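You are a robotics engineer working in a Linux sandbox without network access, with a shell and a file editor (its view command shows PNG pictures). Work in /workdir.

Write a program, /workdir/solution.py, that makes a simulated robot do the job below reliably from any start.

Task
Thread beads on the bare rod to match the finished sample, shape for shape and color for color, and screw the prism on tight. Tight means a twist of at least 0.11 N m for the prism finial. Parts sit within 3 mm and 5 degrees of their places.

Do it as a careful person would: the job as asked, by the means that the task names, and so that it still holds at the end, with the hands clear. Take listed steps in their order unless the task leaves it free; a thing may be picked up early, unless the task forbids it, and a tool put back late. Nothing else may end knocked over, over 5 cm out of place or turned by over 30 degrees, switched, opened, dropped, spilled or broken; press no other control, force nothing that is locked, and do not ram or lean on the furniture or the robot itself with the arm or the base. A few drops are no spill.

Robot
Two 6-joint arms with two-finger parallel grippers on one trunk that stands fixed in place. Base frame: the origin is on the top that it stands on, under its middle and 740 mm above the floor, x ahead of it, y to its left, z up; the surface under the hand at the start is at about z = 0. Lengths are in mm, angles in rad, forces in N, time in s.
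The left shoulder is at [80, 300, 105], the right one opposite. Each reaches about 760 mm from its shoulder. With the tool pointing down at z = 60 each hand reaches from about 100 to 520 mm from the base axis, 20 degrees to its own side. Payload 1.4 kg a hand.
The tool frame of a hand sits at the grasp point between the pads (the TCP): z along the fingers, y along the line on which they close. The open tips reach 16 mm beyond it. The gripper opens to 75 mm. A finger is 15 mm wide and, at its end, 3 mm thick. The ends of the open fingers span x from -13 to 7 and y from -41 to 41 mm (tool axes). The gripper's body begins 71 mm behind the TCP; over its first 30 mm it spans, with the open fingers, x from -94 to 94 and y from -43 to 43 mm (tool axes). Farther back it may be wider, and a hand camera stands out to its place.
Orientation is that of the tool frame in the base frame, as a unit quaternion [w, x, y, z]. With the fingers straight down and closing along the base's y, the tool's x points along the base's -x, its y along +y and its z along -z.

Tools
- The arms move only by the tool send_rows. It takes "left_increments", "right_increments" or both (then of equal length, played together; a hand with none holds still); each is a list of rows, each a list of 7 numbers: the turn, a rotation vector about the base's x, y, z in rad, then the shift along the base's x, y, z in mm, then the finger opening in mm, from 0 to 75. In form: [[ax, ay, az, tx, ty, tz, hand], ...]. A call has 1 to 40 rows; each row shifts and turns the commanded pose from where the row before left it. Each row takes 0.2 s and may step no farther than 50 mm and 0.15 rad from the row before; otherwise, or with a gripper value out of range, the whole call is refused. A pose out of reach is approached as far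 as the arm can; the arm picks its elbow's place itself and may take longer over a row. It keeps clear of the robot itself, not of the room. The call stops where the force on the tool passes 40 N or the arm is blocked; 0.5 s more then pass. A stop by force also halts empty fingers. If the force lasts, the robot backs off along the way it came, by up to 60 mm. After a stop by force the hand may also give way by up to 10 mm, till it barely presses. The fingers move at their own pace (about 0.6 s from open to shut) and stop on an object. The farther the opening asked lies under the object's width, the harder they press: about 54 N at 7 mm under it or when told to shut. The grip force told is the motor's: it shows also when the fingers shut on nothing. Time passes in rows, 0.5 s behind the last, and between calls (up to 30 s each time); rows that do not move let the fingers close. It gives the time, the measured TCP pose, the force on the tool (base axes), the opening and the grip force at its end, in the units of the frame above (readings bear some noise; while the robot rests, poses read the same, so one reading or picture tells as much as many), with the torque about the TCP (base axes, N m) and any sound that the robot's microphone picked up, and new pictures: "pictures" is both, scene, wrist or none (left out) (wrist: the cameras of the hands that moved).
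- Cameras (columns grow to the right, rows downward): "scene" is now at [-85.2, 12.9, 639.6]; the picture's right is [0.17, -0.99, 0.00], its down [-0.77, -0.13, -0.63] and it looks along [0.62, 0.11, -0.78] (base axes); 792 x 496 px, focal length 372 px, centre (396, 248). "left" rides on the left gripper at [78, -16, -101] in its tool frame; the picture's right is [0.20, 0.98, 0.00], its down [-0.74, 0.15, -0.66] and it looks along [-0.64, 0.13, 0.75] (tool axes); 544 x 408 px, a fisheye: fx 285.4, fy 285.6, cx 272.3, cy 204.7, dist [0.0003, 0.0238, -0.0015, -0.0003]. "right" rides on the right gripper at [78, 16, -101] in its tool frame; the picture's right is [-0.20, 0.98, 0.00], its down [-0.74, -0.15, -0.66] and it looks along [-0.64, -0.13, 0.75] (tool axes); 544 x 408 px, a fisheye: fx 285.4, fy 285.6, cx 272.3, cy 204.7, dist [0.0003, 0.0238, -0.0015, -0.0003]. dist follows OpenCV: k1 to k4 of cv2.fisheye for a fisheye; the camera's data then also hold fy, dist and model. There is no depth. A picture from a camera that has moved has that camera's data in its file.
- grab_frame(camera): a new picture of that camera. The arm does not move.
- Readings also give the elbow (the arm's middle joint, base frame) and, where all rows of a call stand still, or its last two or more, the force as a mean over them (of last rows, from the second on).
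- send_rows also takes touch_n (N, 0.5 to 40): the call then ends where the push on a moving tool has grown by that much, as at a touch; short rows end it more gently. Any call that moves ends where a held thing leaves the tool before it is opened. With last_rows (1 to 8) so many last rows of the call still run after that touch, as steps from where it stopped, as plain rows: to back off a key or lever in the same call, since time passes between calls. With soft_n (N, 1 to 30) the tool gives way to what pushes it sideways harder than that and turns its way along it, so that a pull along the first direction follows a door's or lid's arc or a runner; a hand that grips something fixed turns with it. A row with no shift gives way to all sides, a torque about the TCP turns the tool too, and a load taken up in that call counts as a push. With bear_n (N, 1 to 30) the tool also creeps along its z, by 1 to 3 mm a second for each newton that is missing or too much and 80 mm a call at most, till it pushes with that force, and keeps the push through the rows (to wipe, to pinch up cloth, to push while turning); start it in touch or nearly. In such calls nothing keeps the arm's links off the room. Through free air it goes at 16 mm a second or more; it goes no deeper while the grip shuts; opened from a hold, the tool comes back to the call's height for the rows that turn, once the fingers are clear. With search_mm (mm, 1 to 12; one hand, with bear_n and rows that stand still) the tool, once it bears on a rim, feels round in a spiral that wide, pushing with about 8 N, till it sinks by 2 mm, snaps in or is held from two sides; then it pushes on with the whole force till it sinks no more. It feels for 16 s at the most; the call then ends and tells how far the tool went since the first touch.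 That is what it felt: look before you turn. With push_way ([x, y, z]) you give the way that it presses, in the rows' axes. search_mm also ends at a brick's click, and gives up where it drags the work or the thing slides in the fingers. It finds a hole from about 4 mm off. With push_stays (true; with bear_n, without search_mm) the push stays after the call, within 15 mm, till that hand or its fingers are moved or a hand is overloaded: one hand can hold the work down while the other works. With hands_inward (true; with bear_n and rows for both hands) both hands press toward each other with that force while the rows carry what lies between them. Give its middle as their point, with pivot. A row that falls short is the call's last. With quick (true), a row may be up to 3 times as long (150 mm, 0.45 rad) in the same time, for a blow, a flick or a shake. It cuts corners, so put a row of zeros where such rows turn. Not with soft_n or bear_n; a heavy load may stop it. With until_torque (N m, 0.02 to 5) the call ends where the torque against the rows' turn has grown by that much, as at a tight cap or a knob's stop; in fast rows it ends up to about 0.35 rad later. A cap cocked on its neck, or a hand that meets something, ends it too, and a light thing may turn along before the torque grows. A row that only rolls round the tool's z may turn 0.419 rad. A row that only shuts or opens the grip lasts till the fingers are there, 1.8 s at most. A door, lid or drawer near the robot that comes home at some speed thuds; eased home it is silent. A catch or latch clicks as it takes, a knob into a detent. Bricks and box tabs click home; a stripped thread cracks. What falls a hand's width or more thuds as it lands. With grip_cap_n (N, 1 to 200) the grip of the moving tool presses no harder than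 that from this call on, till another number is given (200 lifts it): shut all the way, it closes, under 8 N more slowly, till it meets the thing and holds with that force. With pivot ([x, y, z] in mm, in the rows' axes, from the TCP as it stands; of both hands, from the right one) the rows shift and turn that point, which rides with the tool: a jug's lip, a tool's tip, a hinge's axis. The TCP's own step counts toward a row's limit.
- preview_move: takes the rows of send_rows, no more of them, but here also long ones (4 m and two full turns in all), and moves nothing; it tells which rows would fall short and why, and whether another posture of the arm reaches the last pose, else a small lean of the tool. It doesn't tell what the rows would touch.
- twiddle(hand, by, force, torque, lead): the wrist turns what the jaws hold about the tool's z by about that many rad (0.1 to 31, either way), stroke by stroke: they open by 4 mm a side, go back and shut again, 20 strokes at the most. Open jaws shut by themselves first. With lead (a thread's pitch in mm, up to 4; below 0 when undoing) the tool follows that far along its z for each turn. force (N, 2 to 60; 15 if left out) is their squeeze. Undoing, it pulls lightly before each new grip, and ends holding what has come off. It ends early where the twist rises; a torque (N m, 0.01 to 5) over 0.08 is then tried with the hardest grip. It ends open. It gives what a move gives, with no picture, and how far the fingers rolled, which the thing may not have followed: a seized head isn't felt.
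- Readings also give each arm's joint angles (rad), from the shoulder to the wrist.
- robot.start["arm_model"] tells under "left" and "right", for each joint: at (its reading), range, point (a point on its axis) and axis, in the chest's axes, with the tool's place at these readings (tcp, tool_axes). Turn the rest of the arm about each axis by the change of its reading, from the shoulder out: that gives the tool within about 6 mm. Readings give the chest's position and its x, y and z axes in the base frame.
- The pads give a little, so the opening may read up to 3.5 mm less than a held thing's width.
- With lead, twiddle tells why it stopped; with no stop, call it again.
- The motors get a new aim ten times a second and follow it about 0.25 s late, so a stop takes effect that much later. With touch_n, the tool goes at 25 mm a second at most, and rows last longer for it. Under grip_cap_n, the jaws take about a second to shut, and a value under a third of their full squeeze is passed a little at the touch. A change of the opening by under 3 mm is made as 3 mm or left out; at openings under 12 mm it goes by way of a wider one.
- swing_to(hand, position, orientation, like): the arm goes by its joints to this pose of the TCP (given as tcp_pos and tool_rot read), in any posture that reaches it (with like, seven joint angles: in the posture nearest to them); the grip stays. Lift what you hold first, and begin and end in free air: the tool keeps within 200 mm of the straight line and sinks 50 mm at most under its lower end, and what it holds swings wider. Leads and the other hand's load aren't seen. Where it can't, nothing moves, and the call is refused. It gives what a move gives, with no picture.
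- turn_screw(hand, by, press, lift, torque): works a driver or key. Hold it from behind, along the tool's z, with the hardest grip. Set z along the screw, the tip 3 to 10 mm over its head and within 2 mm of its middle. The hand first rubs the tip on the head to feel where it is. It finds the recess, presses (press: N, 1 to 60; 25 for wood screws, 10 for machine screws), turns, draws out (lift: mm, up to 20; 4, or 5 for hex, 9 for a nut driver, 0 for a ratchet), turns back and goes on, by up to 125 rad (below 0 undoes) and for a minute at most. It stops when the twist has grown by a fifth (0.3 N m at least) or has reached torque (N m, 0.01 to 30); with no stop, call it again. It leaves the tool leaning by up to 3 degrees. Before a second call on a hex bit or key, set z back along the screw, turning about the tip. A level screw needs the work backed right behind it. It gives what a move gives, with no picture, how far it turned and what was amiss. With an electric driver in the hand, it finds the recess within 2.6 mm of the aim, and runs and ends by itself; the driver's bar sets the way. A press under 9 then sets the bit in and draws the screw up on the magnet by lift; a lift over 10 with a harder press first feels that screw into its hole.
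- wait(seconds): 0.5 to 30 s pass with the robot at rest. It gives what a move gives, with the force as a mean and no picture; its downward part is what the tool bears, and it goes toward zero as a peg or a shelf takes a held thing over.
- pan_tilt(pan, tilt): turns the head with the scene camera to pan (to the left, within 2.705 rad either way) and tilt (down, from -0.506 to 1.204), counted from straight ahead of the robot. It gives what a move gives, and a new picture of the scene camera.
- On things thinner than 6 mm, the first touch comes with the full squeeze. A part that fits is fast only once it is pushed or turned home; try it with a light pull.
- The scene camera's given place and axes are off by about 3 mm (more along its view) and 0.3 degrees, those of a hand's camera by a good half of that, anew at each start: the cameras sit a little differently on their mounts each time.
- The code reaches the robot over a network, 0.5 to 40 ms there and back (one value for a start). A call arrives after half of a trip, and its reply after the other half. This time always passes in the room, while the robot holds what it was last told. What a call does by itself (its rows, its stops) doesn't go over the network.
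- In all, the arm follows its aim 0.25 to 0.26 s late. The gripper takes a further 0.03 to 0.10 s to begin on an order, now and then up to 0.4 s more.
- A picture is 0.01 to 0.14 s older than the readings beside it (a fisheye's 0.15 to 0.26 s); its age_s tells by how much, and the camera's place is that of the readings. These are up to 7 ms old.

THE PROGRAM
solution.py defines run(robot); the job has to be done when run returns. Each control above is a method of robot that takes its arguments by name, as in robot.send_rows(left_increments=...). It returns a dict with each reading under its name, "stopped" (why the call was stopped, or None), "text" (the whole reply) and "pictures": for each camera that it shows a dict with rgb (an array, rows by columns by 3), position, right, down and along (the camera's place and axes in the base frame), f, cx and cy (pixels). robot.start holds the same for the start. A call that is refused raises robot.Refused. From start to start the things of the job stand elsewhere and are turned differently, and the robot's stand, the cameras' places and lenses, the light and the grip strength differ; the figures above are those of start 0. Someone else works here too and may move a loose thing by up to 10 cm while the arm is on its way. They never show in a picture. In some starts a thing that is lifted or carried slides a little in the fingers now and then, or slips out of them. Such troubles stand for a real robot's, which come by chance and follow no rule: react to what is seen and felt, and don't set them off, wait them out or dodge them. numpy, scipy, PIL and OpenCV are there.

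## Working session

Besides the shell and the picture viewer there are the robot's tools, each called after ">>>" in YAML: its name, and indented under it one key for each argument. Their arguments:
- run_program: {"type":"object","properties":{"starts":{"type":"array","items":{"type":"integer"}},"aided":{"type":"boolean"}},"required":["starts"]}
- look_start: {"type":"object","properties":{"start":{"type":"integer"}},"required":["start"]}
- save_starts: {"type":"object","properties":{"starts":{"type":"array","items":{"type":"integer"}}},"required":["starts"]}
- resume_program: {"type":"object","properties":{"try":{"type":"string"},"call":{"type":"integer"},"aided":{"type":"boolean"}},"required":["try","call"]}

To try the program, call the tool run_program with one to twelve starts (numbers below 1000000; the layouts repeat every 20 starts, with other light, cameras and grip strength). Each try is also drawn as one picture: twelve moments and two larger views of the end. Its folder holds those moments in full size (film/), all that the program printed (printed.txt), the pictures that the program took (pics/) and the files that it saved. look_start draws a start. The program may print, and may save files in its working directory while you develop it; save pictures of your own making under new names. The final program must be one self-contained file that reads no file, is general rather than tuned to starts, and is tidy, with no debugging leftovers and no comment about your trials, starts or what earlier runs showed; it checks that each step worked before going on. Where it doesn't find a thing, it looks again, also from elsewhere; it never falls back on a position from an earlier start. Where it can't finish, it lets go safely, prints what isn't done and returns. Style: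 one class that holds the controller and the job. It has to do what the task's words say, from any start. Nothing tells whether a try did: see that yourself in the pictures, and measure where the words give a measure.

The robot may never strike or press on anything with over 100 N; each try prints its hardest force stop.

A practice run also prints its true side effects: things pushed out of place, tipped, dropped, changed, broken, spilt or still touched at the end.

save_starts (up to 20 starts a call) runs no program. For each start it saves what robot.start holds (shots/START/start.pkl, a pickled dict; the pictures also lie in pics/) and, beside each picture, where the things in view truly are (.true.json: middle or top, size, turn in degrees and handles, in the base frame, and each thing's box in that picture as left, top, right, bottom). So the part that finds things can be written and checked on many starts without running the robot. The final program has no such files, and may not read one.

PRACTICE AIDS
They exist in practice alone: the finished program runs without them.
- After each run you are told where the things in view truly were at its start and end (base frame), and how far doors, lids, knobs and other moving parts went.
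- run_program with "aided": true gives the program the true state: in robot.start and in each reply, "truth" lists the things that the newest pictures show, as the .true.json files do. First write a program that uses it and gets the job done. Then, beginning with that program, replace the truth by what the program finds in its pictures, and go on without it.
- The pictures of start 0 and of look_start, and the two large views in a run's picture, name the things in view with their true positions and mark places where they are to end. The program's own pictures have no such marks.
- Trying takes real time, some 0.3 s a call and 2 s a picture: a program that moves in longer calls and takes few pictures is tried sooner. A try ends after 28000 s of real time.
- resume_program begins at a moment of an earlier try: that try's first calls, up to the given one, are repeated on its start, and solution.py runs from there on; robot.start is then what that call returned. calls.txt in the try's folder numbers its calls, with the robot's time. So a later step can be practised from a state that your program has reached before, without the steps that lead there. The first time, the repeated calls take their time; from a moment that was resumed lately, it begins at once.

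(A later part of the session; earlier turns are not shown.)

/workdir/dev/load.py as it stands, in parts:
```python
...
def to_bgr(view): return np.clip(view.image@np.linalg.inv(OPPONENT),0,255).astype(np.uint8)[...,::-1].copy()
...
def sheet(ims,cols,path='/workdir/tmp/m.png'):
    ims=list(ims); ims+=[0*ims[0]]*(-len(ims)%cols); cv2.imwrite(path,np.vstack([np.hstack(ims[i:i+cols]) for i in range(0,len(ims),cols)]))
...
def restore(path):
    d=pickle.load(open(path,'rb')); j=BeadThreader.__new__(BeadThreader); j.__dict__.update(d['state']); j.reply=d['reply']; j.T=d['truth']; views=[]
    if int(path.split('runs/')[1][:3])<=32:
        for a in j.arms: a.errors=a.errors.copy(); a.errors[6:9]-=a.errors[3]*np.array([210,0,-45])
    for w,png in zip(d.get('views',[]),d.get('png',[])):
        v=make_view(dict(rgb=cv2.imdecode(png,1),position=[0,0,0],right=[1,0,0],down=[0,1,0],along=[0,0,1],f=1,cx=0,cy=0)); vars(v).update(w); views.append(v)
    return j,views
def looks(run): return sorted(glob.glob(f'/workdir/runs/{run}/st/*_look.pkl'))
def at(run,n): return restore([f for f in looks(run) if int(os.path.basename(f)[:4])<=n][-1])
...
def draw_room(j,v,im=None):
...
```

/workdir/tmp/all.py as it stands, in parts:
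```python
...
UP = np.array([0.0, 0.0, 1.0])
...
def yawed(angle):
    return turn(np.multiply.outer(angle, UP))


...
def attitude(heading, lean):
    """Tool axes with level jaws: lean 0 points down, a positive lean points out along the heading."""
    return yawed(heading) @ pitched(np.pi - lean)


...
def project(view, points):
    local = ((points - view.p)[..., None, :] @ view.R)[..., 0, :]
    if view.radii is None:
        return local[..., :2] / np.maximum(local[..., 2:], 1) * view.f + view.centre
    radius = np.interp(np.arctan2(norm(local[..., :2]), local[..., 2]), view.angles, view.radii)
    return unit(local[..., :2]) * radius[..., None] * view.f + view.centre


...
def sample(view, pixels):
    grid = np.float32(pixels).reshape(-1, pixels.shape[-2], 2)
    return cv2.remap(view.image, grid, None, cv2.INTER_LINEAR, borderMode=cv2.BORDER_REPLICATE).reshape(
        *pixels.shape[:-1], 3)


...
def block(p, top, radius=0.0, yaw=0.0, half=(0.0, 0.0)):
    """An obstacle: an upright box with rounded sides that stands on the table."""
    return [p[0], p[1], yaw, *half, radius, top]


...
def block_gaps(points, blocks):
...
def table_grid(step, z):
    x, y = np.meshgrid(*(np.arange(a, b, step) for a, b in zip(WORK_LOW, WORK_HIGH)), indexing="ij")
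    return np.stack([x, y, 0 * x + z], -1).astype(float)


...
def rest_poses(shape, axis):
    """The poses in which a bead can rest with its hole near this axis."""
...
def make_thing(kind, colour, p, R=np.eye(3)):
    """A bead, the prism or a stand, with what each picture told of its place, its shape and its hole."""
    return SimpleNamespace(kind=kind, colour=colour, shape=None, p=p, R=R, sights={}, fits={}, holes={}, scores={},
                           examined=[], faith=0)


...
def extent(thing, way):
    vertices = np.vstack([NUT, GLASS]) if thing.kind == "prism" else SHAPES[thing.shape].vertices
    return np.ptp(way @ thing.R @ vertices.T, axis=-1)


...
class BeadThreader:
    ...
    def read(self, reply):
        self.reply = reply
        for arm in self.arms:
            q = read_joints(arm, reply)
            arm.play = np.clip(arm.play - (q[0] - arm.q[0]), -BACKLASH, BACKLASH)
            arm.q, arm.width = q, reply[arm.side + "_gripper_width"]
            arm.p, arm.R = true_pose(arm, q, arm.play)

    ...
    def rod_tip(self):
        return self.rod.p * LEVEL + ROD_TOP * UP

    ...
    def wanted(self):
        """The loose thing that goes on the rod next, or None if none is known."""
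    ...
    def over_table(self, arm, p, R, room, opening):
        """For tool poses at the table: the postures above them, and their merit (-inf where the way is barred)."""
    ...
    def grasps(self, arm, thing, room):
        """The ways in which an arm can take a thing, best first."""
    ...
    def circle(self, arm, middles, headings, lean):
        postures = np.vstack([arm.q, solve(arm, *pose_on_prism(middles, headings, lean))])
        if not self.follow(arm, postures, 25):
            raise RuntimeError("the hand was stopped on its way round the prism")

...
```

>>> run_program:
  starts: [82,87,102,107,45,53,54,59,50,52,56,66]
  aided: true

```text
start 82: the program ran to its end; ended at 1535 s after 960 calls; force stops 0; side effects: none; picture: runs/034_start82/film.png
truly, at the start (base frame, mm): marble foot middle [345.0, -16.0, 132.0], turned -90.0 degrees; flat onyx bead middle [201.0, -186.0, 7.0], turned 83.0 degrees; round amethyst bead middle [145.0, 108.0, 14.0], turned -71.0 degrees; flat moonstone bead middle [273.0, -118.0, 7.0], turned 79.0 degrees; faceted lapis bead middle [253.0, 123.0, 13.0], turned 8.0 degrees; cube amber bead middle [260.0, 323.0, 11.0], turned -97.0 degrees; barrel jade bead middle [534.0, 6.0, 13.0], turned 109.0 degrees; flat moonstone bead middle [267.0, 258.0, 7.0], turned 131.0 degrees; round rose quartz bead middle [378.0, -203.0, 14.0], turned -142.0 degrees; cube lapis bead middle [166.0, 193.0, 11.0], turned -87.0 degrees; faceted amethyst bead middle [441.0, 19.0, 13.0], turned 33.0 degrees; prism finial middle [108.0, 6.0, 17.0], turned -160.0 degrees; finished sample middle [526.0, 208.0, 158.0], turned -60.0 degrees; medium ring cone middle [312.0, -405.0, 34.0], turned -90.0 degrees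; barrel amber bead middle [323.0, 139.0, 13.0], turned -53.0 degrees; square post middle [392.0, -470.0, 14.0], turned 4.0 degrees
truly, at the end (base frame, mm): marble foot middle [349.0, -13.0, 132.0], turned -95.0 degrees; flat onyx bead middle [349.0, -13.0, 43.0], turned 109.0 degrees; round amethyst bead middle [349.0, -14.0, 64.0], turned -130.0 degrees; flat moonstone bead middle [349.0, -13.0, 172.0], turned 18.0 degrees; faceted lapis bead middle [349.0, -14.0, 105.0], turned 67.0 degrees; cube amber bead middle [348.0, -13.0, 128.0], turned -93.0 degrees; barrel jade bead middle [349.0, -13.0, 152.0], turned 108.0 degrees; flat moonstone bead middle [348.0, -14.0, 85.0], turned 109.0 degrees; round rose quartz bead middle [348.0, -14.0, 193.0], turned -140.0 degrees; cube lapis bead middle [349.0, -14.0, 218.0], turned -100.0 degrees; faceted amethyst bead middle [349.0, -13.0, 241.0], turned -34.0 degrees; prism finial middle [349.0, -13.0, 284.0], turned 38.0 degrees
The sample, from the bottom: flat black, round violet, flat white, faceted blue, cube amber, barrel green, flat white, round pink, cube blue, faceted violet.
Done: the beads match the sample and the prism is screwed on tight.

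start 87: the program ran to its end; ended at 1605 s after 1003 calls; force stops 0; side effects: none; picture: runs/034_start87/film.png
truly, at the start (base frame, mm): marble foot middle [356.0, 71.0, 132.0], turned 160.0 degrees; flat onyx bead middle [290.0, -169.0, 7.0], turned -101.0 degrees; round amethyst bead middle [71.0, 161.0, 14.0], turned -165.0 degrees; flat moonstone bead middle [203.0, -82.0, 7.0], turned -5.0 degrees; cube amber bead middle [412.0, 301.0, 11.0], turned 50.0 degrees; barrel jade bead middle [360.0, -210.0, 13.0], turned 63.0 degrees; flat moonstone bead middle [215.0, 33.0, 7.0], turned 118.0 degrees; round rose quartz bead middle [235.0, 270.0, 14.0], turned 147.0 degrees; cube lapis bead middle [150.0, 169.0, 11.0], turned -175.0 degrees; faceted amethyst bead middle [92.0, 2.0, 13.0], turned 123.0 degrees; prism finial middle [80.0, 83.0, 17.0], turned -152.0 degrees; square post middle [342.0, -420.0, 14.0], turned 4.0 degrees; medium ring cone middle [262.0, -355.0, 34.0], turned -90.0 degrees; barrel amber bead middle [273.0, 189.0, 13.0], turned -53.0 degrees; bangle bar middle [422.0, -460.0, 23.0], turned -88.0 degrees; short ring cone middle [267.0, -422.0, 26.0], turned -90.0 degrees
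truly, at the end (base frame, mm): marble foot middle [356.0, 74.0, 132.0], turned 157.0 degrees; flat onyx bead middle [357.0, 74.0, 43.0], turned -79.0 degrees; round amethyst bead middle [357.0, 74.0, 64.0], turned 111.0 degrees; flat moonstone bead middle [356.0, 74.0, 172.0], turned 27.0 degrees; faceted lapis bead middle [356.0, 74.0, 105.0], turned 115.0 degrees; cube amber bead middle [356.0, 74.0, 128.0], turned 86.0 degrees; barrel jade bead middle [356.0, 74.0, 152.0], turned 72.0 degrees; flat moonstone bead middle [357.0, 74.0, 85.0], turned 133.0 degrees; round rose quartz bead middle [356.0, 74.0, 193.0], turned 45.0 degrees; cube lapis bead middle [356.0, 74.0, 218.0], turned -87.0 degrees; faceted amethyst bead middle [356.0, 74.0, 241.0], turned -110.0 degrees; prism finial middle [356.0, 74.0, 284.0], turned 56.0 degrees
The sample, from the bottom: flat black, round violet, flat white, faceted blue, cube amber, barrel green, flat white, round pink, cube blue, faceted violet.
A setback: the flat white bead left the fingers.
Done: the beads match the sample and the prism is screwed on tight.

start 102: the program ran to its end; ended at 1561 s after 965 calls; force stops 0; side effects: none; picture: runs/034_start102/film.png
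truly, at the start (base frame, mm): marble foot middle [345.0, -16.0, 132.0], turned -90.0 degrees; flat onyx bead middle [201.0, -186.0, 7.0], turned 83.0 degrees; round amethyst bead middle [145.0, 108.0, 14.0], turned -71.0 degrees; flat moonstone bead middle [273.0, -118.0, 7.0], turned 79.0 degrees; faceted lapis bead middle [253.0, 123.0, 13.0], turned 8.0 degrees; cube amber bead middle [260.0, 323.0, 11.0], turned -97.0 degrees; barrel jade bead middle [534.0, 6.0, 13.0], turned 109.0 degrees; flat moonstone bead middle [267.0, 258.0, 7.0], turned 131.0 degrees; round rose quartz bead middle [378.0, -203.0, 14.0], turned -142.0 degrees; cube lapis bead middle [166.0, 193.0, 11.0], turned -87.0 degrees; faceted amethyst bead middle [441.0, 19.0, 13.0], turned 33.0 degrees; prism finial middle [108.0, 6.0, 17.0], turned -160.0 degrees; finished sample middle [526.0, 208.0, 158.0], turned -60.0 degrees; medium ring cone middle [312.0, -405.0, 34.0], turned -90.0 degrees; barrel amber bead middle [323.0, 139.0, 13.0], turned -53.0 degrees; square post middle [392.0, -470.0, 14.0], turned 4.0 degrees
truly, at the end (base frame, mm): marble foot middle [346.0, -15.0, 132.0], turned -91.0 degrees; flat onyx bead middle [345.0, -15.0, 43.0], turned 113.0 degrees; round amethyst bead middle [345.0, -15.0, 64.0], turned -140.0 degrees; flat moonstone bead middle [346.0, -15.0, 85.0], turned 21.0 degrees; faceted lapis bead middle [346.0, -15.0, 105.0], turned -29.0 degrees; cube amber bead middle [346.0, -16.0, 128.0], turned -91.0 degrees; barrel jade bead middle [346.0, -16.0, 152.0], turned 96.0 degrees; flat moonstone bead middle [346.0, -15.0, 172.0], turned 109.0 degrees; round rose quartz bead middle [346.0, -15.0, 193.0], turned -99.0 degrees; cube lapis bead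 middle [346.0, -15.0, 218.0], turned -99.0 degrees; faceted amethyst bead middle [346.0, -15.0, 241.0], turned -30.0 degrees; prism finial middle [346.0, -15.0, 284.0], turned 64.0 degrees
The sample, from the bottom: flat black, round violet, flat white, faceted blue, cube amber, barrel green, flat white, round pink, cube blue, faceted violet.
Done: the beads match the sample and the prism is screwed on tight.

start 107: the program ran to its end; ended at 1582 s after 972 calls; force stops 0; side effects: none; picture: runs/034_start107/film.png
truly, at the start (base frame, mm): marble foot middle [356.0, 71.0, 132.0], turned 160.0 degrees; flat onyx bead middle [290.0, -169.0, 7.0], turned -101.0 degrees; round amethyst bead middle [71.0, 161.0, 14.0], turned -165.0 degrees; flat moonstone bead middle [203.0, -82.0, 7.0], turned -5.0 degrees; cube amber bead middle [412.0, 301.0, 11.0], turned 50.0 degrees; barrel jade bead middle [360.0, -210.0, 13.0], turned 63.0 degrees; flat moonstone bead middle [215.0, 33.0, 7.0], turned 118.0 degrees; round rose quartz bead middle [235.0, 270.0, 14.0], turned 147.0 degrees; cube lapis bead middle [150.0, 169.0, 11.0], turned -175.0 degrees; faceted amethyst bead middle [92.0, 2.0, 13.0], turned 123.0 degrees; prism finial middle [80.0, 83.0, 17.0], turned -152.0 degrees; square post middle [342.0, -420.0, 14.0], turned 4.0 degrees; medium ring cone middle [262.0, -355.0, 34.0], turned -90.0 degrees; barrel amber bead middle [273.0, 189.0, 13.0], turned -53.0 degrees; bangle bar middle [422.0, -460.0, 23.0], turned -88.0 degrees; short ring cone middle [267.0, -422.0, 26.0], turned -90.0 degrees
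truly, at the end (base frame, mm): marble foot middle [356.0, 71.0, 132.0], turned 159.0 degrees; flat onyx bead middle [356.0, 70.0, 43.0], turned -75.0 degrees; round amethyst bead middle [356.0, 71.0, 64.0], turned 111.0 degrees; flat moonstone bead middle [356.0, 71.0, 172.0], turned 49.0 degrees; faceted lapis bead middle [356.0, 70.0, 105.0], turned 118.0 degrees; cube amber bead middle [356.0, 71.0, 128.0], turned 96.0 degrees; barrel jade bead middle [356.0, 71.0, 152.0], turned 81.0 degrees; flat moonstone bead middle [356.0, 71.0, 85.0], turned 125.0 degrees; round rose quartz bead middle [356.0, 70.0, 193.0], turned 47.0 degrees; cube lapis bead middle [356.0, 70.0, 218.0], turned -85.0 degrees; faceted amethyst bead middle [356.0, 70.0, 241.0], turned -107.0 degrees; prism finial middle [356.0, 71.0, 284.0], turned 59.0 degrees
The sample, from the bottom: flat black, round violet, flat white, faceted blue, cube amber, barrel green, flat white, round pink, cube blue, faceted violet.
A setback: the flat white bead left the fingers.
Done: the beads match the sample and the prism is screwed on tight.

start 45: the program ran to its end; ended at 1544 s after 956 calls; force stops 0; side effects: none; picture: runs/034_start45/film.png
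truly, at the start (base frame, mm): marble foot middle [378.0, -172.0, 132.0], turned 58.0 degrees; flat onyx bead middle [140.0, -85.0, 7.0], turned -12.0 degrees; round amethyst bead middle [138.0, -11.0, 14.0], turned 180.0 degrees; flat moonstone bead middle [162.0, 80.0, 7.0], turned -27.0 degrees; faceted lapis bead middle [283.0, 51.0, 13.0], turned 7.0 degrees; cube amber bead middle [80.0, 132.0, 11.0], turned -69.0 degrees; barrel jade bead middle [251.0, -48.0, 13.0], turned -105.0 degrees; flat moonstone bead middle [193.0, 294.0, 7.0], turned -167.0 degrees; round rose quartz bead middle [441.0, 57.0, 14.0], turned 110.0 degrees; cube lapis bead middle [324.0, 375.0, 11.0], turned -159.0 degrees; faceted amethyst bead middle [348.0, 61.0, 13.0], turned 140.0 degrees; prism finial middle [370.0, 206.0, 17.0], turned -75.0 degrees; bangle bar middle [372.0, -410.0, 23.0], turned -88.0 degrees; square post middle [292.0, -370.0, 14.0], turned 4.0 degrees; finished sample middle [514.0, 173.0, 158.0], turned -108.0 degrees; barrel amber bead middle [223.0, 239.0, 13.0], turned -53.0 degrees
truly, at the end (base frame, mm): marble foot middle [373.0, -172.0, 132.0], turned 53.0 degrees; flat onyx bead middle [372.0, -172.0, 43.0], turned -117.0 degrees; round amethyst bead middle [372.0, -172.0, 64.0], turned 147.0 degrees; flat moonstone bead middle [372.0, -172.0, 172.0], turned -80.0 degrees; faceted lapis bead middle [372.0, -172.0, 105.0], turned -3.0 degrees; cube amber bead middle [372.0, -172.0, 128.0], turned 154.0 degrees; barrel jade bead middle [373.0, -172.0, 152.0], turned -138.0 degrees; flat moonstone bead middle [373.0, -172.0, 85.0], turned 88.0 degrees; round rose quartz bead middle [372.0, -172.0, 193.0], turned 68.0 degrees; cube lapis bead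 middle [372.0, -172.0, 218.0], turned 151.0 degrees; faceted amethyst bead middle [373.0, -172.0, 241.0], turned 83.0 degrees; prism finial middle [373.0, -172.0, 284.0], turned 42.0 degrees; bangle bar middle [372.0, -410.0, 23.0], turned -88.0 degrees; square post middle [292.0, -370.0, 14.0], turned 4.0 degrees; short ring cone middle [217.0, -372.0, 26.0], turned -90.0 degrees; short ring cone middle [212.0, -440.0, 26.0], turned -90.0 degrees
The sample, from the bottom: flat black, round violet, flat white, faceted blue, cube amber, barrel green, flat white, round pink, cube blue, faceted violet.
Done: the beads match the sample and the prism is screwed on tight.

start 53: the program ran to its end; ended at 1570 s after 984 calls; force stops 0; side effects: none; picture: runs/034_start53/film.png
truly, at the start (base frame, mm): marble foot middle [347.0, 4.0, 132.0], turned -68.0 degrees; flat onyx bead middle [185.0, 51.0, 7.0], turned -51.0 degrees; round amethyst bead middle [236.0, 133.0, 14.0], turned -32.0 degrees; flat moonstone bead middle [205.0, -130.0, 7.0], turned 59.0 degrees; faceted lapis bead middle [475.0, 82.0, 13.0], turned 167.0 degrees; cube amber bead middle [468.0, 145.0, 11.0], turned 53.0 degrees; barrel jade bead middle [245.0, -38.0, 13.0], turned -10.0 degrees; flat moonstone bead middle [364.0, 210.0, 7.0], turned -98.0 degrees; round rose quartz bead middle [119.0, -13.0, 14.0], turned 101.0 degrees; cube lapis bead middle [136.0, 197.0, 11.0], turned 31.0 degrees; faceted amethyst bead middle [539.0, -73.0, 13.0], turned -84.0 degrees; prism finial middle [130.0, -163.0, 17.0], turned -85.0 degrees; medium ring cone middle [312.0, -405.0, 34.0], turned -90.0 degrees; barrel amber bead middle [323.0, 139.0, 13.0], turned -53.0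 degrees; square post middle [392.0, -470.0, 14.0], turned 4.0 degrees; round jade bead middle [404.0, -118.0, 14.0], turned -154.0 degrees
truly, at the end (base frame, mm): marble foot middle [348.0, 4.0, 132.0], turned -68.0 degrees; flat onyx bead middle [347.0, 4.0, 43.0], turned -82.0 degrees; round amethyst bead middle [348.0, 5.0, 64.0], turned -50.0 degrees; flat moonstone bead middle [347.0, 4.0, 172.0], turned 94.0 degrees; faceted lapis bead middle [347.0, 4.0, 105.0], turned -165.0 degrees; cube amber bead middle [347.0, 4.0, 128.0], turned 92.0 degrees; barrel jade bead middle [348.0, 4.0, 152.0], turned 19.0 degrees; flat moonstone bead middle [347.0, 4.0, 85.0], turned -111.0 degrees; round rose quartz bead middle [347.0, 5.0, 193.0], turned 139.0 degrees; cube lapis bead middle [348.0, 5.0, 218.0], turned -91.0 degrees; faceted amethyst bead middle [347.0, 4.0, 241.0], turned -72.0 degrees; prism finial middle [348.0, 4.0, 284.0], turned 141.0 degrees; medium ring cone middle [312.0, -405.0, 34.0], turned -90.0 degrees; medium ring cone middle [242.0, -440.0, 34.0], turned -90.0 degrees; short ring cone middle [317.0, -472.0, 26.0], turned -90.0 degrees; square post middle [392.0, -470.0, 14.0], turned 4.0 degrees
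The sample, from the bottom: flat black, round violet, flat white, faceted blue, cube amber, barrel green, flat white, round pink, cube blue, faceted violet.
Done: the beads match the sample and the prism is screwed on tight.

start 54: the program ran to its end; ended at 1530 s after 929 calls; force stops 0; side effects: none; picture: runs/034_start54/film.png
truly, at the start (base frame, mm): marble foot middle [303.0, 72.0, 132.0], turned 122.0 degrees; flat onyx bead middle [481.0, 15.0, 7.0], turned -59.0 degrees; round amethyst bead middle [441.0, -155.0, 14.0], turned -127.0 degrees; flat moonstone bead middle [159.0, -247.0, 7.0], turned 18.0 degrees; faceted lapis bead middle [249.0, -92.0, 13.0], turned 156.0 degrees; cube amber bead middle [89.0, 148.0, 11.0], turned -34.0 degrees; barrel jade bead middle [119.0, -38.0, 13.0], turned 38.0 degrees; flat moonstone bead middle [500.0, 90.0, 7.0], turned 141.0 degrees; round rose quartz bead middle [219.0, 211.0, 14.0], turned 167.0 degrees; cube lapis bead middle [372.0, 187.0, 11.0], turned 80.0 degrees; faceted amethyst bead middle [344.0, -178.0, 13.0], turned -140.0 degrees; prism finial middle [97.0, 73.0, 17.0], turned 80.0 degrees; finished sample middle [517.0, 238.0, 158.0], turned -86.0 degrees; square post middle [342.0, -420.0, 14.0], turned 4.0 degrees; medium ring cone middle [262.0, -355.0, 34.0], turned -90.0 degrees; bangle bar middle [422.0, -460.0, 23.0], turned -88.0 degrees
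truly, at the end (base frame, mm): marble foot middle [301.0, 73.0, 132.0], turned 120.0 degrees; flat onyx bead middle [302.0, 73.0, 43.0], turned -60.0 degrees; round amethyst bead middle [301.0, 72.0, 64.0], turned -105.0 degrees; flat moonstone bead middle [301.0, 73.0, 172.0], turned 71.0 degrees; faceted lapis bead middle [301.0, 73.0, 105.0], turned 124.0 degrees; cube amber bead middle [301.0, 73.0, 128.0], turned -80.0 degrees; barrel jade bead middle [301.0, 73.0, 152.0], turned 116.0 degrees; flat moonstone bead middle [301.0, 73.0, 85.0], turned 143.0 degrees; round rose quartz bead middle [301.0, 73.0, 193.0], turned -176.0 degrees; cube lapis bead middle [301.0, 73.0, 218.0], turned 94.0 degrees; faceted amethyst bead middle [302.0, 73.0, 241.0], turned -110.0 degrees; prism finial middle [301.0, 73.0, 284.0], turned 103.0 degrees; square post middle [342.0, -420.0, 14.0], turned 4.0 degrees; medium ring cone middle [262.0, -355.0, 34.0], turned -90.0 degrees; short ring cone middle [267.0, -422.0, 26.0], turned -90.0 degrees; bangle bar middle [422.0, -460.0, 23.0], turned -88.0 degrees
The sample, from the bottom: flat black, round violet, flat white, faceted blue, cube amber, barrel green, flat white, round pink, cube blue, faceted violet.
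Done: the beads match the sample and the prism is screwed on tight.

start 59: the program ran to its end; ended at 1644 s after 1005 calls; force stops 0; side effects: none; picture: runs/034_start59/film.png
truly, at the start (base frame, mm): marble foot middle [305.0, -22.0, 132.0], turned -90.0 degrees; flat onyx bead middle [233.0, 159.0, 7.0], turned -170.0 degrees; round amethyst bead middle [334.0, 293.0, 14.0], turned -25.0 degrees; flat moonstone bead middle [133.0, -175.0, 7.0], turned 123.0 degrees; faceted lapis bead middle [503.0, -104.0, 13.0], turned -28.0 degrees; cube amber bead middle [184.0, -35.0, 11.0], turned -178.0 degrees; barrel jade bead middle [194.0, -88.0, 13.0], turned -117.0 degrees; flat moonstone bead middle [403.0, 15.0, 7.0], turned 130.0 degrees; round rose quartz bead middle [261.0, -187.0, 14.0], turned -158.0 degrees; cube lapis bead middle [148.0, 225.0, 11.0], turned 130.0 degrees; faceted amethyst bead middle [283.0, -278.0, 13.0], turned 43.0 degrees; prism finial middle [197.0, 58.0, 17.0], turned 175.0 degrees; finished sample middle [500.0, 183.0, 158.0], turned -113.0 degrees; medium ring cone middle [312.0, -405.0, 34.0], turned -90.0 degrees; barrel amber bead middle [323.0, 139.0, 13.0], turned -53.0 degrees; square post middle [392.0, -470.0, 14.0], turned 4.0 degrees
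truly, at the end (base frame, mm): marble foot middle [298.0, -27.0, 132.0], turned -100.0 degrees; flat onyx bead middle [298.0, -27.0, 43.0], turned -175.0 degrees; round amethyst bead middle [298.0, -27.0, 64.0], turned -46.0 degrees; flat moonstone bead middle [298.0, -27.0, 172.0], turned 80.0 degrees; faceted lapis bead middle [298.0, -27.0, 105.0], turned -37.0 degrees; cube amber bead middle [297.0, -27.0, 128.0], turned 163.0 degrees; barrel jade bead middle [298.0, -27.0, 152.0], turned -122.0 degrees; flat moonstone bead middle [297.0, -27.0, 85.0], turned 54.0 degrees; round rose quartz bead middle [298.0, -27.0, 193.0], turned -149.0 degrees; cube lapis bead middle [298.0, -27.0, 218.0], turned 173.0 degrees; faceted amethyst bead middle [298.0, -27.0, 241.0], turned 48.0 degrees; prism finial middle [298.0, -27.0, 284.0], turned 144.0 degrees; medium ring cone middle [312.0, -405.0, 34.0], turned -90.0 degrees; short ring cone middle [317.0, -472.0, 26.0], turned -90.0 degrees; medium ring cone middle [242.0, -440.0, 34.0], turned -90.0 degrees; square post middle [392.0, -470.0, 14.0], turned 4.0 degrees
The sample, from the bottom: flat black, round violet, flat white, faceted blue, cube amber, barrel green, flat white, round pink, cube blue, faceted violet.
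Done: the beads match the sample and the prism is screwed on tight.

start 50: the program ran to its end; ended at 1813 s after 1103 calls; force stops 0; side effects: none; picture: runs/034_start50/film.png
truly, at the start (base frame, mm): marble foot middle [323.0, 370.0, 132.0], turned -25.0 degrees; flat onyx bead middle [154.0, -254.0, 7.0], turned -44.0 degrees; round amethyst bead middle [282.0, -109.0, 14.0], turned -164.0 degrees; flat moonstone bead middle [479.0, -122.0, 7.0], turned -12.0 degrees; faceted lapis bead middle [203.0, 179.0, 13.0], turned 92.0 degrees; cube amber bead middle [187.0, 93.0, 11.0], turned 107.0 degrees; barrel jade bead middle [151.0, -62.0, 13.0], turned -30.0 degrees; flat moonstone bead middle [61.0, 155.0, 7.0], turned 158.0 degrees; round rose quartz bead middle [497.0, -30.0, 14.0], turned 78.0 degrees; cube lapis bead middle [354.0, 144.0, 11.0], turned -3.0 degrees; faceted amethyst bead middle [205.0, -90.0, 13.0], turned -3.0 degrees; prism finial middle [245.0, -1.0, 17.0], turned -53.0 degrees; square post middle [342.0, -420.0, 14.0], turned 4.0 degrees; medium ring cone middle [262.0, -355.0, 34.0], turned -90.0 degrees; bangle bar middle [422.0, -460.0, 23.0], turned -88.0 degrees; barrel amber bead middle [273.0, 189.0, 13.0], turned -53.0 degrees
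truly, at the end (base frame, mm): marble foot middle [321.0, 371.0, 132.0], turned -29.0 degrees; flat onyx bead middle [320.0, 371.0, 43.0], turned 92.0 degrees; round amethyst bead middle [320.0, 371.0, 64.0], turned -105.0 degrees; flat moonstone bead middle [320.0, 371.0, 85.0], turned 60.0 degrees; faceted lapis bead middle [321.0, 371.0, 105.0], turned 74.0 degrees; cube amber bead middle [321.0, 371.0, 128.0], turned -122.0 degrees; barrel jade bead middle [321.0, 371.0, 152.0], turned 52.0 degrees; flat moonstone bead middle [321.0, 371.0, 172.0], turned -17.0 degrees; round rose quartz bead middle [321.0, 371.0, 193.0], turned 111.0 degrees; cube lapis bead middle [320.0, 371.0, 218.0], turned 52.0 degrees; faceted amethyst bead middle [321.0, 371.0, 241.0], turned 73.0 degrees; prism finial middle [321.0, 371.0, 284.0], turned 171.0 degrees; medium ring cone middle [262.0, -355.0, 34.0], turned -90.0 degrees; square post middle [342.0, -420.0, 14.0], turned 4.0 degrees; short ring cone middle [267.0, -422.0, 26.0], turned -90.0 degrees; bangle bar middle [422.0, -460.0, 23.0], turned -88.0 degrees
The sample, from the bottom: flat black, round violet, flat white, faceted blue, cube amber, barrel green, flat white, round pink, cube blue, faceted violet.
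A setback: the flat white bead left the fingers.
A setback: the rod is not where it stood.
A setback: the rod is not where it stood.
A setback: the rod is not where it stood.
A setback: the rod is not where it stood.
A setback: the rod is not where it stood.
A setback: the rod is not where it stood.
Done: the beads match the sample and the prism is screwed on tight.

start 52: the program ran to its end; ended at 1575 s after 962 calls; force stops 0; side effects: none; picture: runs/034_start52/film.png
truly, at the start (base frame, mm): marble foot middle [217.0, -109.0, 132.0], turned 109.0 degrees; flat onyx bead middle [390.0, -187.0, 7.0], turned -1.0 degrees; round amethyst bead middle [331.0, -69.0, 14.0], turned -163.0 degrees; flat moonstone bead middle [149.0, -246.0, 7.0], turned -45.0 degrees; faceted lapis bead middle [162.0, 133.0, 13.0], turned 87.0 degrees; cube amber bead middle [353.0, 20.0, 11.0], turned 53.0 degrees; barrel jade bead middle [106.0, -179.0, 13.0], turned 2.0 degrees; flat moonstone bead middle [166.0, 71.0, 7.0], turned -69.0 degrees; round rose quartz bead middle [30.0, -123.0, 14.0], turned -63.0 degrees; cube lapis bead middle [102.0, 35.0, 11.0], turned 124.0 degrees; faceted amethyst bead middle [237.0, -255.0, 13.0], turned -100.0 degrees; prism finial middle [273.0, 124.0, 17.0], turned 161.0 degrees; round jade bead middle [304.0, -218.0, 14.0], turned -154.0 degrees; supply carton middle [557.0, 340.0, 40.0], turned -86.0 degrees; finished sample middle [501.0, 42.0, 158.0], turned -79.0 degrees; medium ring cone middle [212.0, -505.0, 34.0], turned -90.0 degrees
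truly, at the end (base frame, mm): marble foot middle [217.0, -108.0, 132.0], turned 107.0 degrees; flat onyx bead middle [217.0, -108.0, 43.0], turned 33.0 degrees; round amethyst bead middle [217.0, -108.0, 64.0], turned -147.0 degrees; flat moonstone bead middle [217.0, -108.0, 85.0], turned -132.0 degrees; faceted lapis bead middle [217.0, -109.0, 105.0], turned 23.0 degrees; cube amber bead middle [217.0, -108.0, 128.0], turned -28.0 degrees; barrel jade bead middle [217.0, -109.0, 152.0], turned 57.0 degrees; flat moonstone bead middle [218.0, -108.0, 172.0], turned -116.0 degrees; round rose quartz bead middle [217.0, -108.0, 193.0], turned 8.0 degrees; cube lapis bead middle [217.0, -108.0, 218.0], turned 158.0 degrees; faceted amethyst bead middle [217.0, -108.0, 241.0], turned -115.0 degrees; prism finial middle [217.0, -108.0, 284.0], turned 43.0 degrees; medium ring cone middle [212.0, -505.0, 34.0], turned -90.0 degrees
The sample, from the bottom: flat black, round violet, flat white, faceted blue, cube amber, barrel green, flat white, round pink, cube blue, faceted violet.
Done: the beads match the sample and the prism is screwed on tight.

start 56: the program ran to its end; ended at 761 s after 438 calls; force stops 0; side effects: none; picture: runs/034_start56/film.png
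truly, at the start (base frame, mm): marble foot middle [310.0, -33.0, 132.0], turned -89.0 degrees; flat onyx bead middle [139.0, 126.0, 7.0], turned -69.0 degrees; round amethyst bead middle [260.0, 185.0, 14.0], turned 143.0 degrees; flat moonstone bead middle [306.0, -139.0, 7.0], turned -55.0 degrees; faceted lapis bead middle [469.0, 319.0, 13.0], turned -155.0 degrees; cube amber bead middle [154.0, -29.0, 11.0], turned 22.0 degrees; barrel jade bead middle [472.0, -55.0, 13.0], turned 10.0 degrees; flat moonstone bead middle [236.0, 127.0, 7.0], turned -84.0 degrees; round rose quartz bead middle [134.0, 44.0, 14.0], turned -47.0 degrees; cube lapis bead middle [248.0, 249.0, 11.0], turned -62.0 degrees; faceted amethyst bead middle [416.0, -6.0, 13.0], turned -72.0 degrees; prism finial middle [87.0, -174.0, 17.0], turned 3.0 degrees; medium ring cone middle [312.0, -405.0, 34.0], turned -90.0 degrees; finished sample middle [491.0, 144.0, 158.0], turned -125.0 degrees; barrel amber bead middle [323.0, 139.0, 13.0], turned -53.0 degrees; square post middle [392.0, -470.0, 14.0], turned 4.0 degrees
truly, at the end (base frame, mm): marble foot middle [310.0, -33.0, 132.0], turned -89.0 degrees; flat onyx bead middle [310.0, -34.0, 43.0], turned -112.0 degrees; round amethyst bead middle [310.0, -33.0, 64.0], turned 114.0 degrees; flat moonstone bead middle [311.0, -33.0, 85.0], turned -49.0 degrees; faceted lapis bead middle [310.0, -33.0, 105.0], turned 148.0 degrees; cube amber bead middle [311.0, -33.0, 129.0], turned 80.0 degrees; barrel jade bead middle [532.0, 82.0, 12.0], turned -33.0 degrees; flat moonstone bead middle [236.0, 127.0, 7.0], turned -84.0 degrees; round rose quartz bead middle [134.0, 44.0, 14.0], turned -47.0 degrees; cube lapis bead middle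 [248.0, 249.0, 11.0], turned -62.0 degrees; faceted amethyst bead middle [416.0, -6.0, 13.0], turned -72.0 degrees; prism finial middle [87.0, -174.0, 17.0], turned 3.0 degrees; medium ring cone middle [312.0, -405.0, 34.0], turned -90.0 degrees; medium ring cone middle [242.0, -440.0, 34.0], turned -90.0 degrees; short ring cone middle [317.0, -472.0, 26.0], turned -90.0 degrees; tall ring cone middle [242.0, -510.0, 42.0], turned -90.0 degrees
The sample, from the bottom: flat black, round violet, flat white, faceted blue, cube amber, barrel green, flat white, round pink, cube blue, faceted violet.
A setback: the barrel green bead left the fingers.
A setback: no hand can get at the barrel green bead.
A setback: no hand can get at the barrel green bead.
A setback: no hand can get at the barrel green bead.
A setback: no hand can get at the barrel green bead.
A setback: no hand can get at the barrel green bead.
A setback: no hand can get at the barrel green bead.
A setback: no hand can get at the barrel green bead.
A setback: no hand can get at the barrel green bead.
A setback: no hand can get at the barrel green bead.
A setback: no hand can get at the barrel green bead.
A setback: no hand can get at the barrel green bead.
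A setback: no hand can get at the barrel green bead.
A setback: no hand can get at the barrel green bead.
Stopped, because no hand can get at the barrel green bead. Not done: the barrel green bead, the flat white bead, the round pink bead, the cube blue bead, the faceted violet bead, the prism.

start 66: the program ran to its end; ended at 1673 s after 986 calls; force stops 0; side effects: none; picture: runs/034_start66/film.png
truly, at the start (base frame, mm): marble foot middle [267.0, 48.0, 132.0], turned -73.0 degrees; flat onyx bead middle [221.0, 223.0, 7.0], turned -78.0 degrees; round amethyst bead middle [166.0, -66.0, 14.0], turned -88.0 degrees; flat moonstone bead middle [310.0, -194.0, 7.0], turned -38.0 degrees; faceted lapis bead middle [539.0, 293.0, 13.0], turned -50.0 degrees; cube amber bead middle [500.0, 10.0, 11.0], turned -179.0 degrees; barrel jade bead middle [422.0, 44.0, 13.0], turned -103.0 degrees; flat moonstone bead middle [159.0, 184.0, 7.0], turned 8.0 degrees; round rose quartz bead middle [324.0, -70.0, 14.0], turned 155.0 degrees; cube lapis bead middle [234.0, -87.0, 11.0], turned -43.0 degrees; faceted amethyst bead middle [107.0, -165.0, 13.0], turned -80.0 degrees; prism finial middle [415.0, -138.0, 17.0], turned -24.0 degrees; medium ring cone middle [312.0, -355.0, 34.0], turned -90.0 degrees; square post middle [392.0, -420.0, 14.0], turned 4.0 degrees; barrel amber bead middle [323.0, 189.0, 13.0], turned -53.0 degrees; short ring cone middle [317.0, -422.0, 26.0], turned -90.0 degrees
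truly, at the end (base frame, mm): marble foot middle [266.0, 49.0, 132.0], turned -74.0 degrees; flat onyx bead middle [265.0, 49.0, 43.0], turned -106.0 degrees; round amethyst bead middle [266.0, 49.0, 64.0], turned -74.0 degrees; flat moonstone bead middle [266.0, 49.0, 172.0], turned -48.0 degrees; faceted lapis bead middle [265.0, 49.0, 105.0], turned -120.0 degrees; cube amber bead middle [265.0, 49.0, 128.0], turned 173.0 degrees; barrel jade bead middle [265.0, 49.0, 152.0], turned -98.0 degrees; flat moonstone bead middle [266.0, 49.0, 85.0], turned -17.0 degrees; round rose quartz bead middle [265.0, 49.0, 193.0], turned 162.0 degrees; cube lapis bead middle [266.0, 48.0, 218.0], turned -85.0 degrees; faceted amethyst bead middle [266.0, 49.0, 241.0], turned -30.0 degrees; prism finial middle [266.0, 49.0, 284.0], turned 99.0 degrees; medium ring cone middle [312.0, -355.0, 34.0], turned -90.0 degrees; short ring cone middle [317.0, -422.0, 26.0], turned -90.0 degrees; tall ring cone middle [242.0, -460.0, 42.0], turned -90.0 degrees; medium ring cone middle [242.0, -390.0, 34.0], turned -90.0 degrees
The sample, from the bottom: flat black, round violet, flat white, faceted blue, cube amber, barrel green, flat white, round pink, cube blue, faceted violet.
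A setback: the prism left the fingers.
Done: the beads match the sample and the prism is screwed on tight.
```

```bash
cd /workdir; grep -v 'stops so far' runs/034_start50/out.txt | grep -B4 '!! measure' | cut -c1-170 | head -40; grep -n '!!' runs/034_start56/out.txt | head -4; cat > tmp/a.py <<'EOF'
exec(open('dev/load.py').read())
import re
ims=[]
for l in open('runs/034_start50/out.txt'):
    m=re.match(r'\s*\[(\d+)\] !! measure_rod',l)
    if m and len(ims)<4:
        j,V=at('034_start50',int(m.group(1)))
        for v in V:
            im=to_bgr(v); cv2.circle(im,tuple(project(v,j.rod_tip()).round().astype(int).tolist()),2,(0,0,255),-1); ims.append(im)
F=looks('034_start56')[-4:]
for f in F:
    j,V=restore(f)
    if V[0].camera.side!='scene': ims.append(draw_room(j,V[0]))
sheet(ims,3)
t=j.wanted(); print(t.p,t.R[:,2],j.sample.p,j.sample.R[:,0],(t.p-j.sample.p)@j.sample.R,t.R[:,2]@j.sample.R,j.walls)
EOF
python3 tmp/a.py
```

```text
[640]   settle [-0.3  0.7 -0.4]
[642] TAKEN width 33.0 32.0 [0.7 0.  6.1]
[646]   settle [-0.5 -1.   0.7]
[648]   load [1.2 0.7 4.1] [0.8 0.4 0. ] end [324.6 340.7 290.1] m 0.1
  [648] !! measure_rod: the rod is not where it stood
[652] t=925 survey scene eye [-88.  -1. 628.] n=4 res [0.2 0.2 0.1] med 0.13 loose 2 former 13
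[654]   settle [ 1.  -1.1 -0.6]
[656]   load [1.4 0.5 3.8] [ 0.2 -0.5  0. ] end [325.  342.5 290.9] m 0.08
  [656] !! measure_rod: the rod is not where it stood
--
[674]   settle [-0.  -0.1  0. ]
[676] TAKEN width 31.4 32.0 [-0.3 -0.   6.8]
[678]   settle [ 0.   1.2 -3.7]
[680]   load [-0.3 -0.1  5.7] [0.2 0.6 0. ] end [326.3 343.4 287.5] m 0.05
  [680] !! measure_rod: the rod is not where it stood
[683] t=990 survey scene eye [-88.  -1. 628.] n=4 res [0.2 0.1 0.1] med 0.10 loose 2 former 14
[686]   settle [ 1.9 -0.2  0.1]
[688]   load [-0.8 -0.1  6.6] [-0.   0.4  0. ] end [328.2 343.8 292.8] m 0.14
  [688] !! measure_rod: the rod is not where it stood
--
[707]   settle [ 0.3 -0.2  0.3]
[709] TAKEN width 31.0 32.0 [-1.   0.   5.8]
[712]   settle [ 1.9 -0.3  0.8]
[714]   load [1.1 0.4 3.8] [0.2 0.2 0. ] end [327.6 342.  289.5] m 0.08
  [714] !! measure_rod: the rod is not where it stood
[717] t=1056 survey scene eye [-88.  -1. 628.] n=4 res [0.2 0.1 0.1] med 0.08 loose 2 former 15
[718]   settle [ 0.8 -1.2 -2.5]
[720]   load [1.4 0.5 3.2] [-0.3 -0.   0. ] end [324.5 342.1 288.8] m 0.11
  [720] !! measure_rod: the rod is not where it stood
140:  [353] !! send: the barrel green bead left the fingers
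145:  [365] !! approach: no hand can get at the barrel green bead
148:  [371] !! approach: no hand can get at the barrel green bead
151:  [377] !! approach: no hand can get at the barrel green bead
[530.42  80.31  12.09] [-0.53 -0.85 -0.  ] [490.25 143.55  31.  ] [ 0.57  0.82 -0.  ] [-29.02 -69.07 -18.91] [-1.   -0.04 -0.  ] [[np.float64(909.0), 0, 0, 200, 2000, 0, 2000]]
```

View /workdir/tmp/m.png

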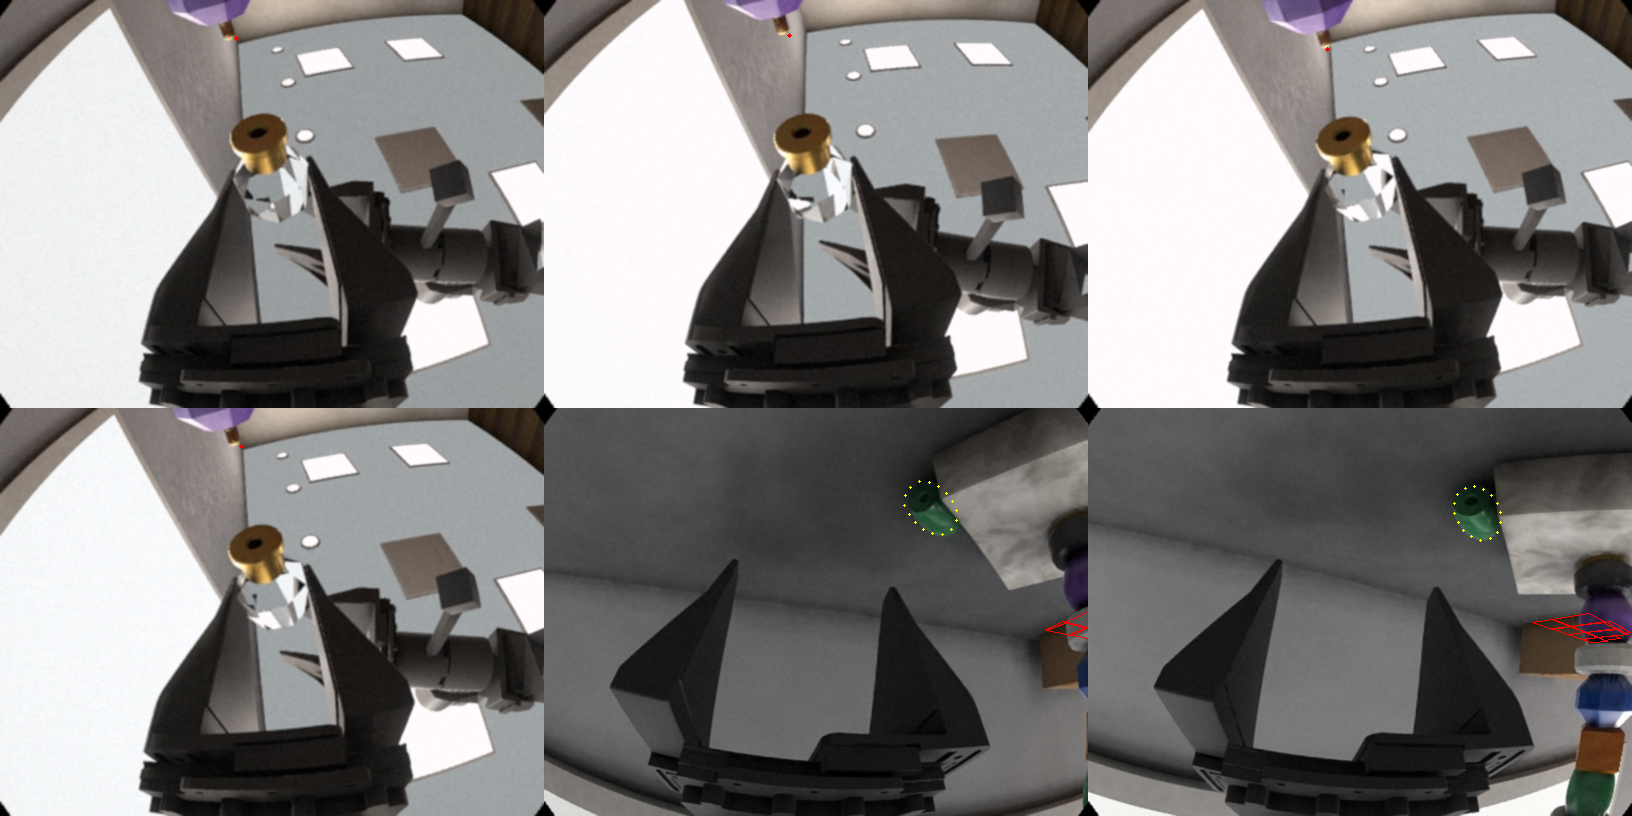

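```bash
cd /workdir && cat > tmp/map.py <<'EOF'
exec(open('dev/load.py').read())
BeadThreader.permitted=lambda s,g:True
def can_drag(j,t):
    for arm in j.arms:
        room=j.room(arm,t,parked=True); n=400
        R=attitude(j.random.uniform(-np.pi,np.pi,n),j.random.uniform(-1,1.1,n))
        p=t.p+(extent(t,UP)/2)*UP-R@[2,0,16]
        if np.isfinite(j.over_table(arm,p,R,room,0)[1]).any(): return True
    return False
ims=[]
for run in sys.argv[1:]:
    j,_=restore(sorted(glob.glob(f'runs/{run}/st/*_mark.pkl'))[5]); rng=np.random.default_rng(0)
    im=np.full((440,660,3),255,np.uint8); px=lambda p:(int(330-p[1]/2),int(380-p[0]/2))
    B=j.room(parked=True).blocks+[block(a.base,100,45) for a in j.arms]
    G=table_grid(4,5).reshape(-1,3)
    for p in G[block_gaps(G,B)<=0]: cv2.circle(im,px(p),1,(150,150,150),-1)
    S=rng.uniform([-60,-600,12],[700,600,12],(12000,3)); g=block_gaps(S,B); S=np.r_[S[(g>12)&(g<14)][:260],S[g>20][:300]]
    for p in S:
        t=make_thing('bead','green',p,rest_poses('barrel',yawed(rng.uniform(0,6.3))[0])[0]); t.shape='barrel'
        ok=any(j.grasps(a,t,j.room(a,t,parked=True)) for a in j.arms)
        cv2.circle(im,px(p),4,(0,160,0) if ok else (0,200,255) if can_drag(j,t) else (0,0,255),-1)
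    ims.append(im)
sheet(ims,2)
EOF
time python3 tmp/map.py 034_start56 034_start52 034_start50 034_start87
```

```text
real	0m42.930s
user	0m42.723s
sys	0m0.263s
```

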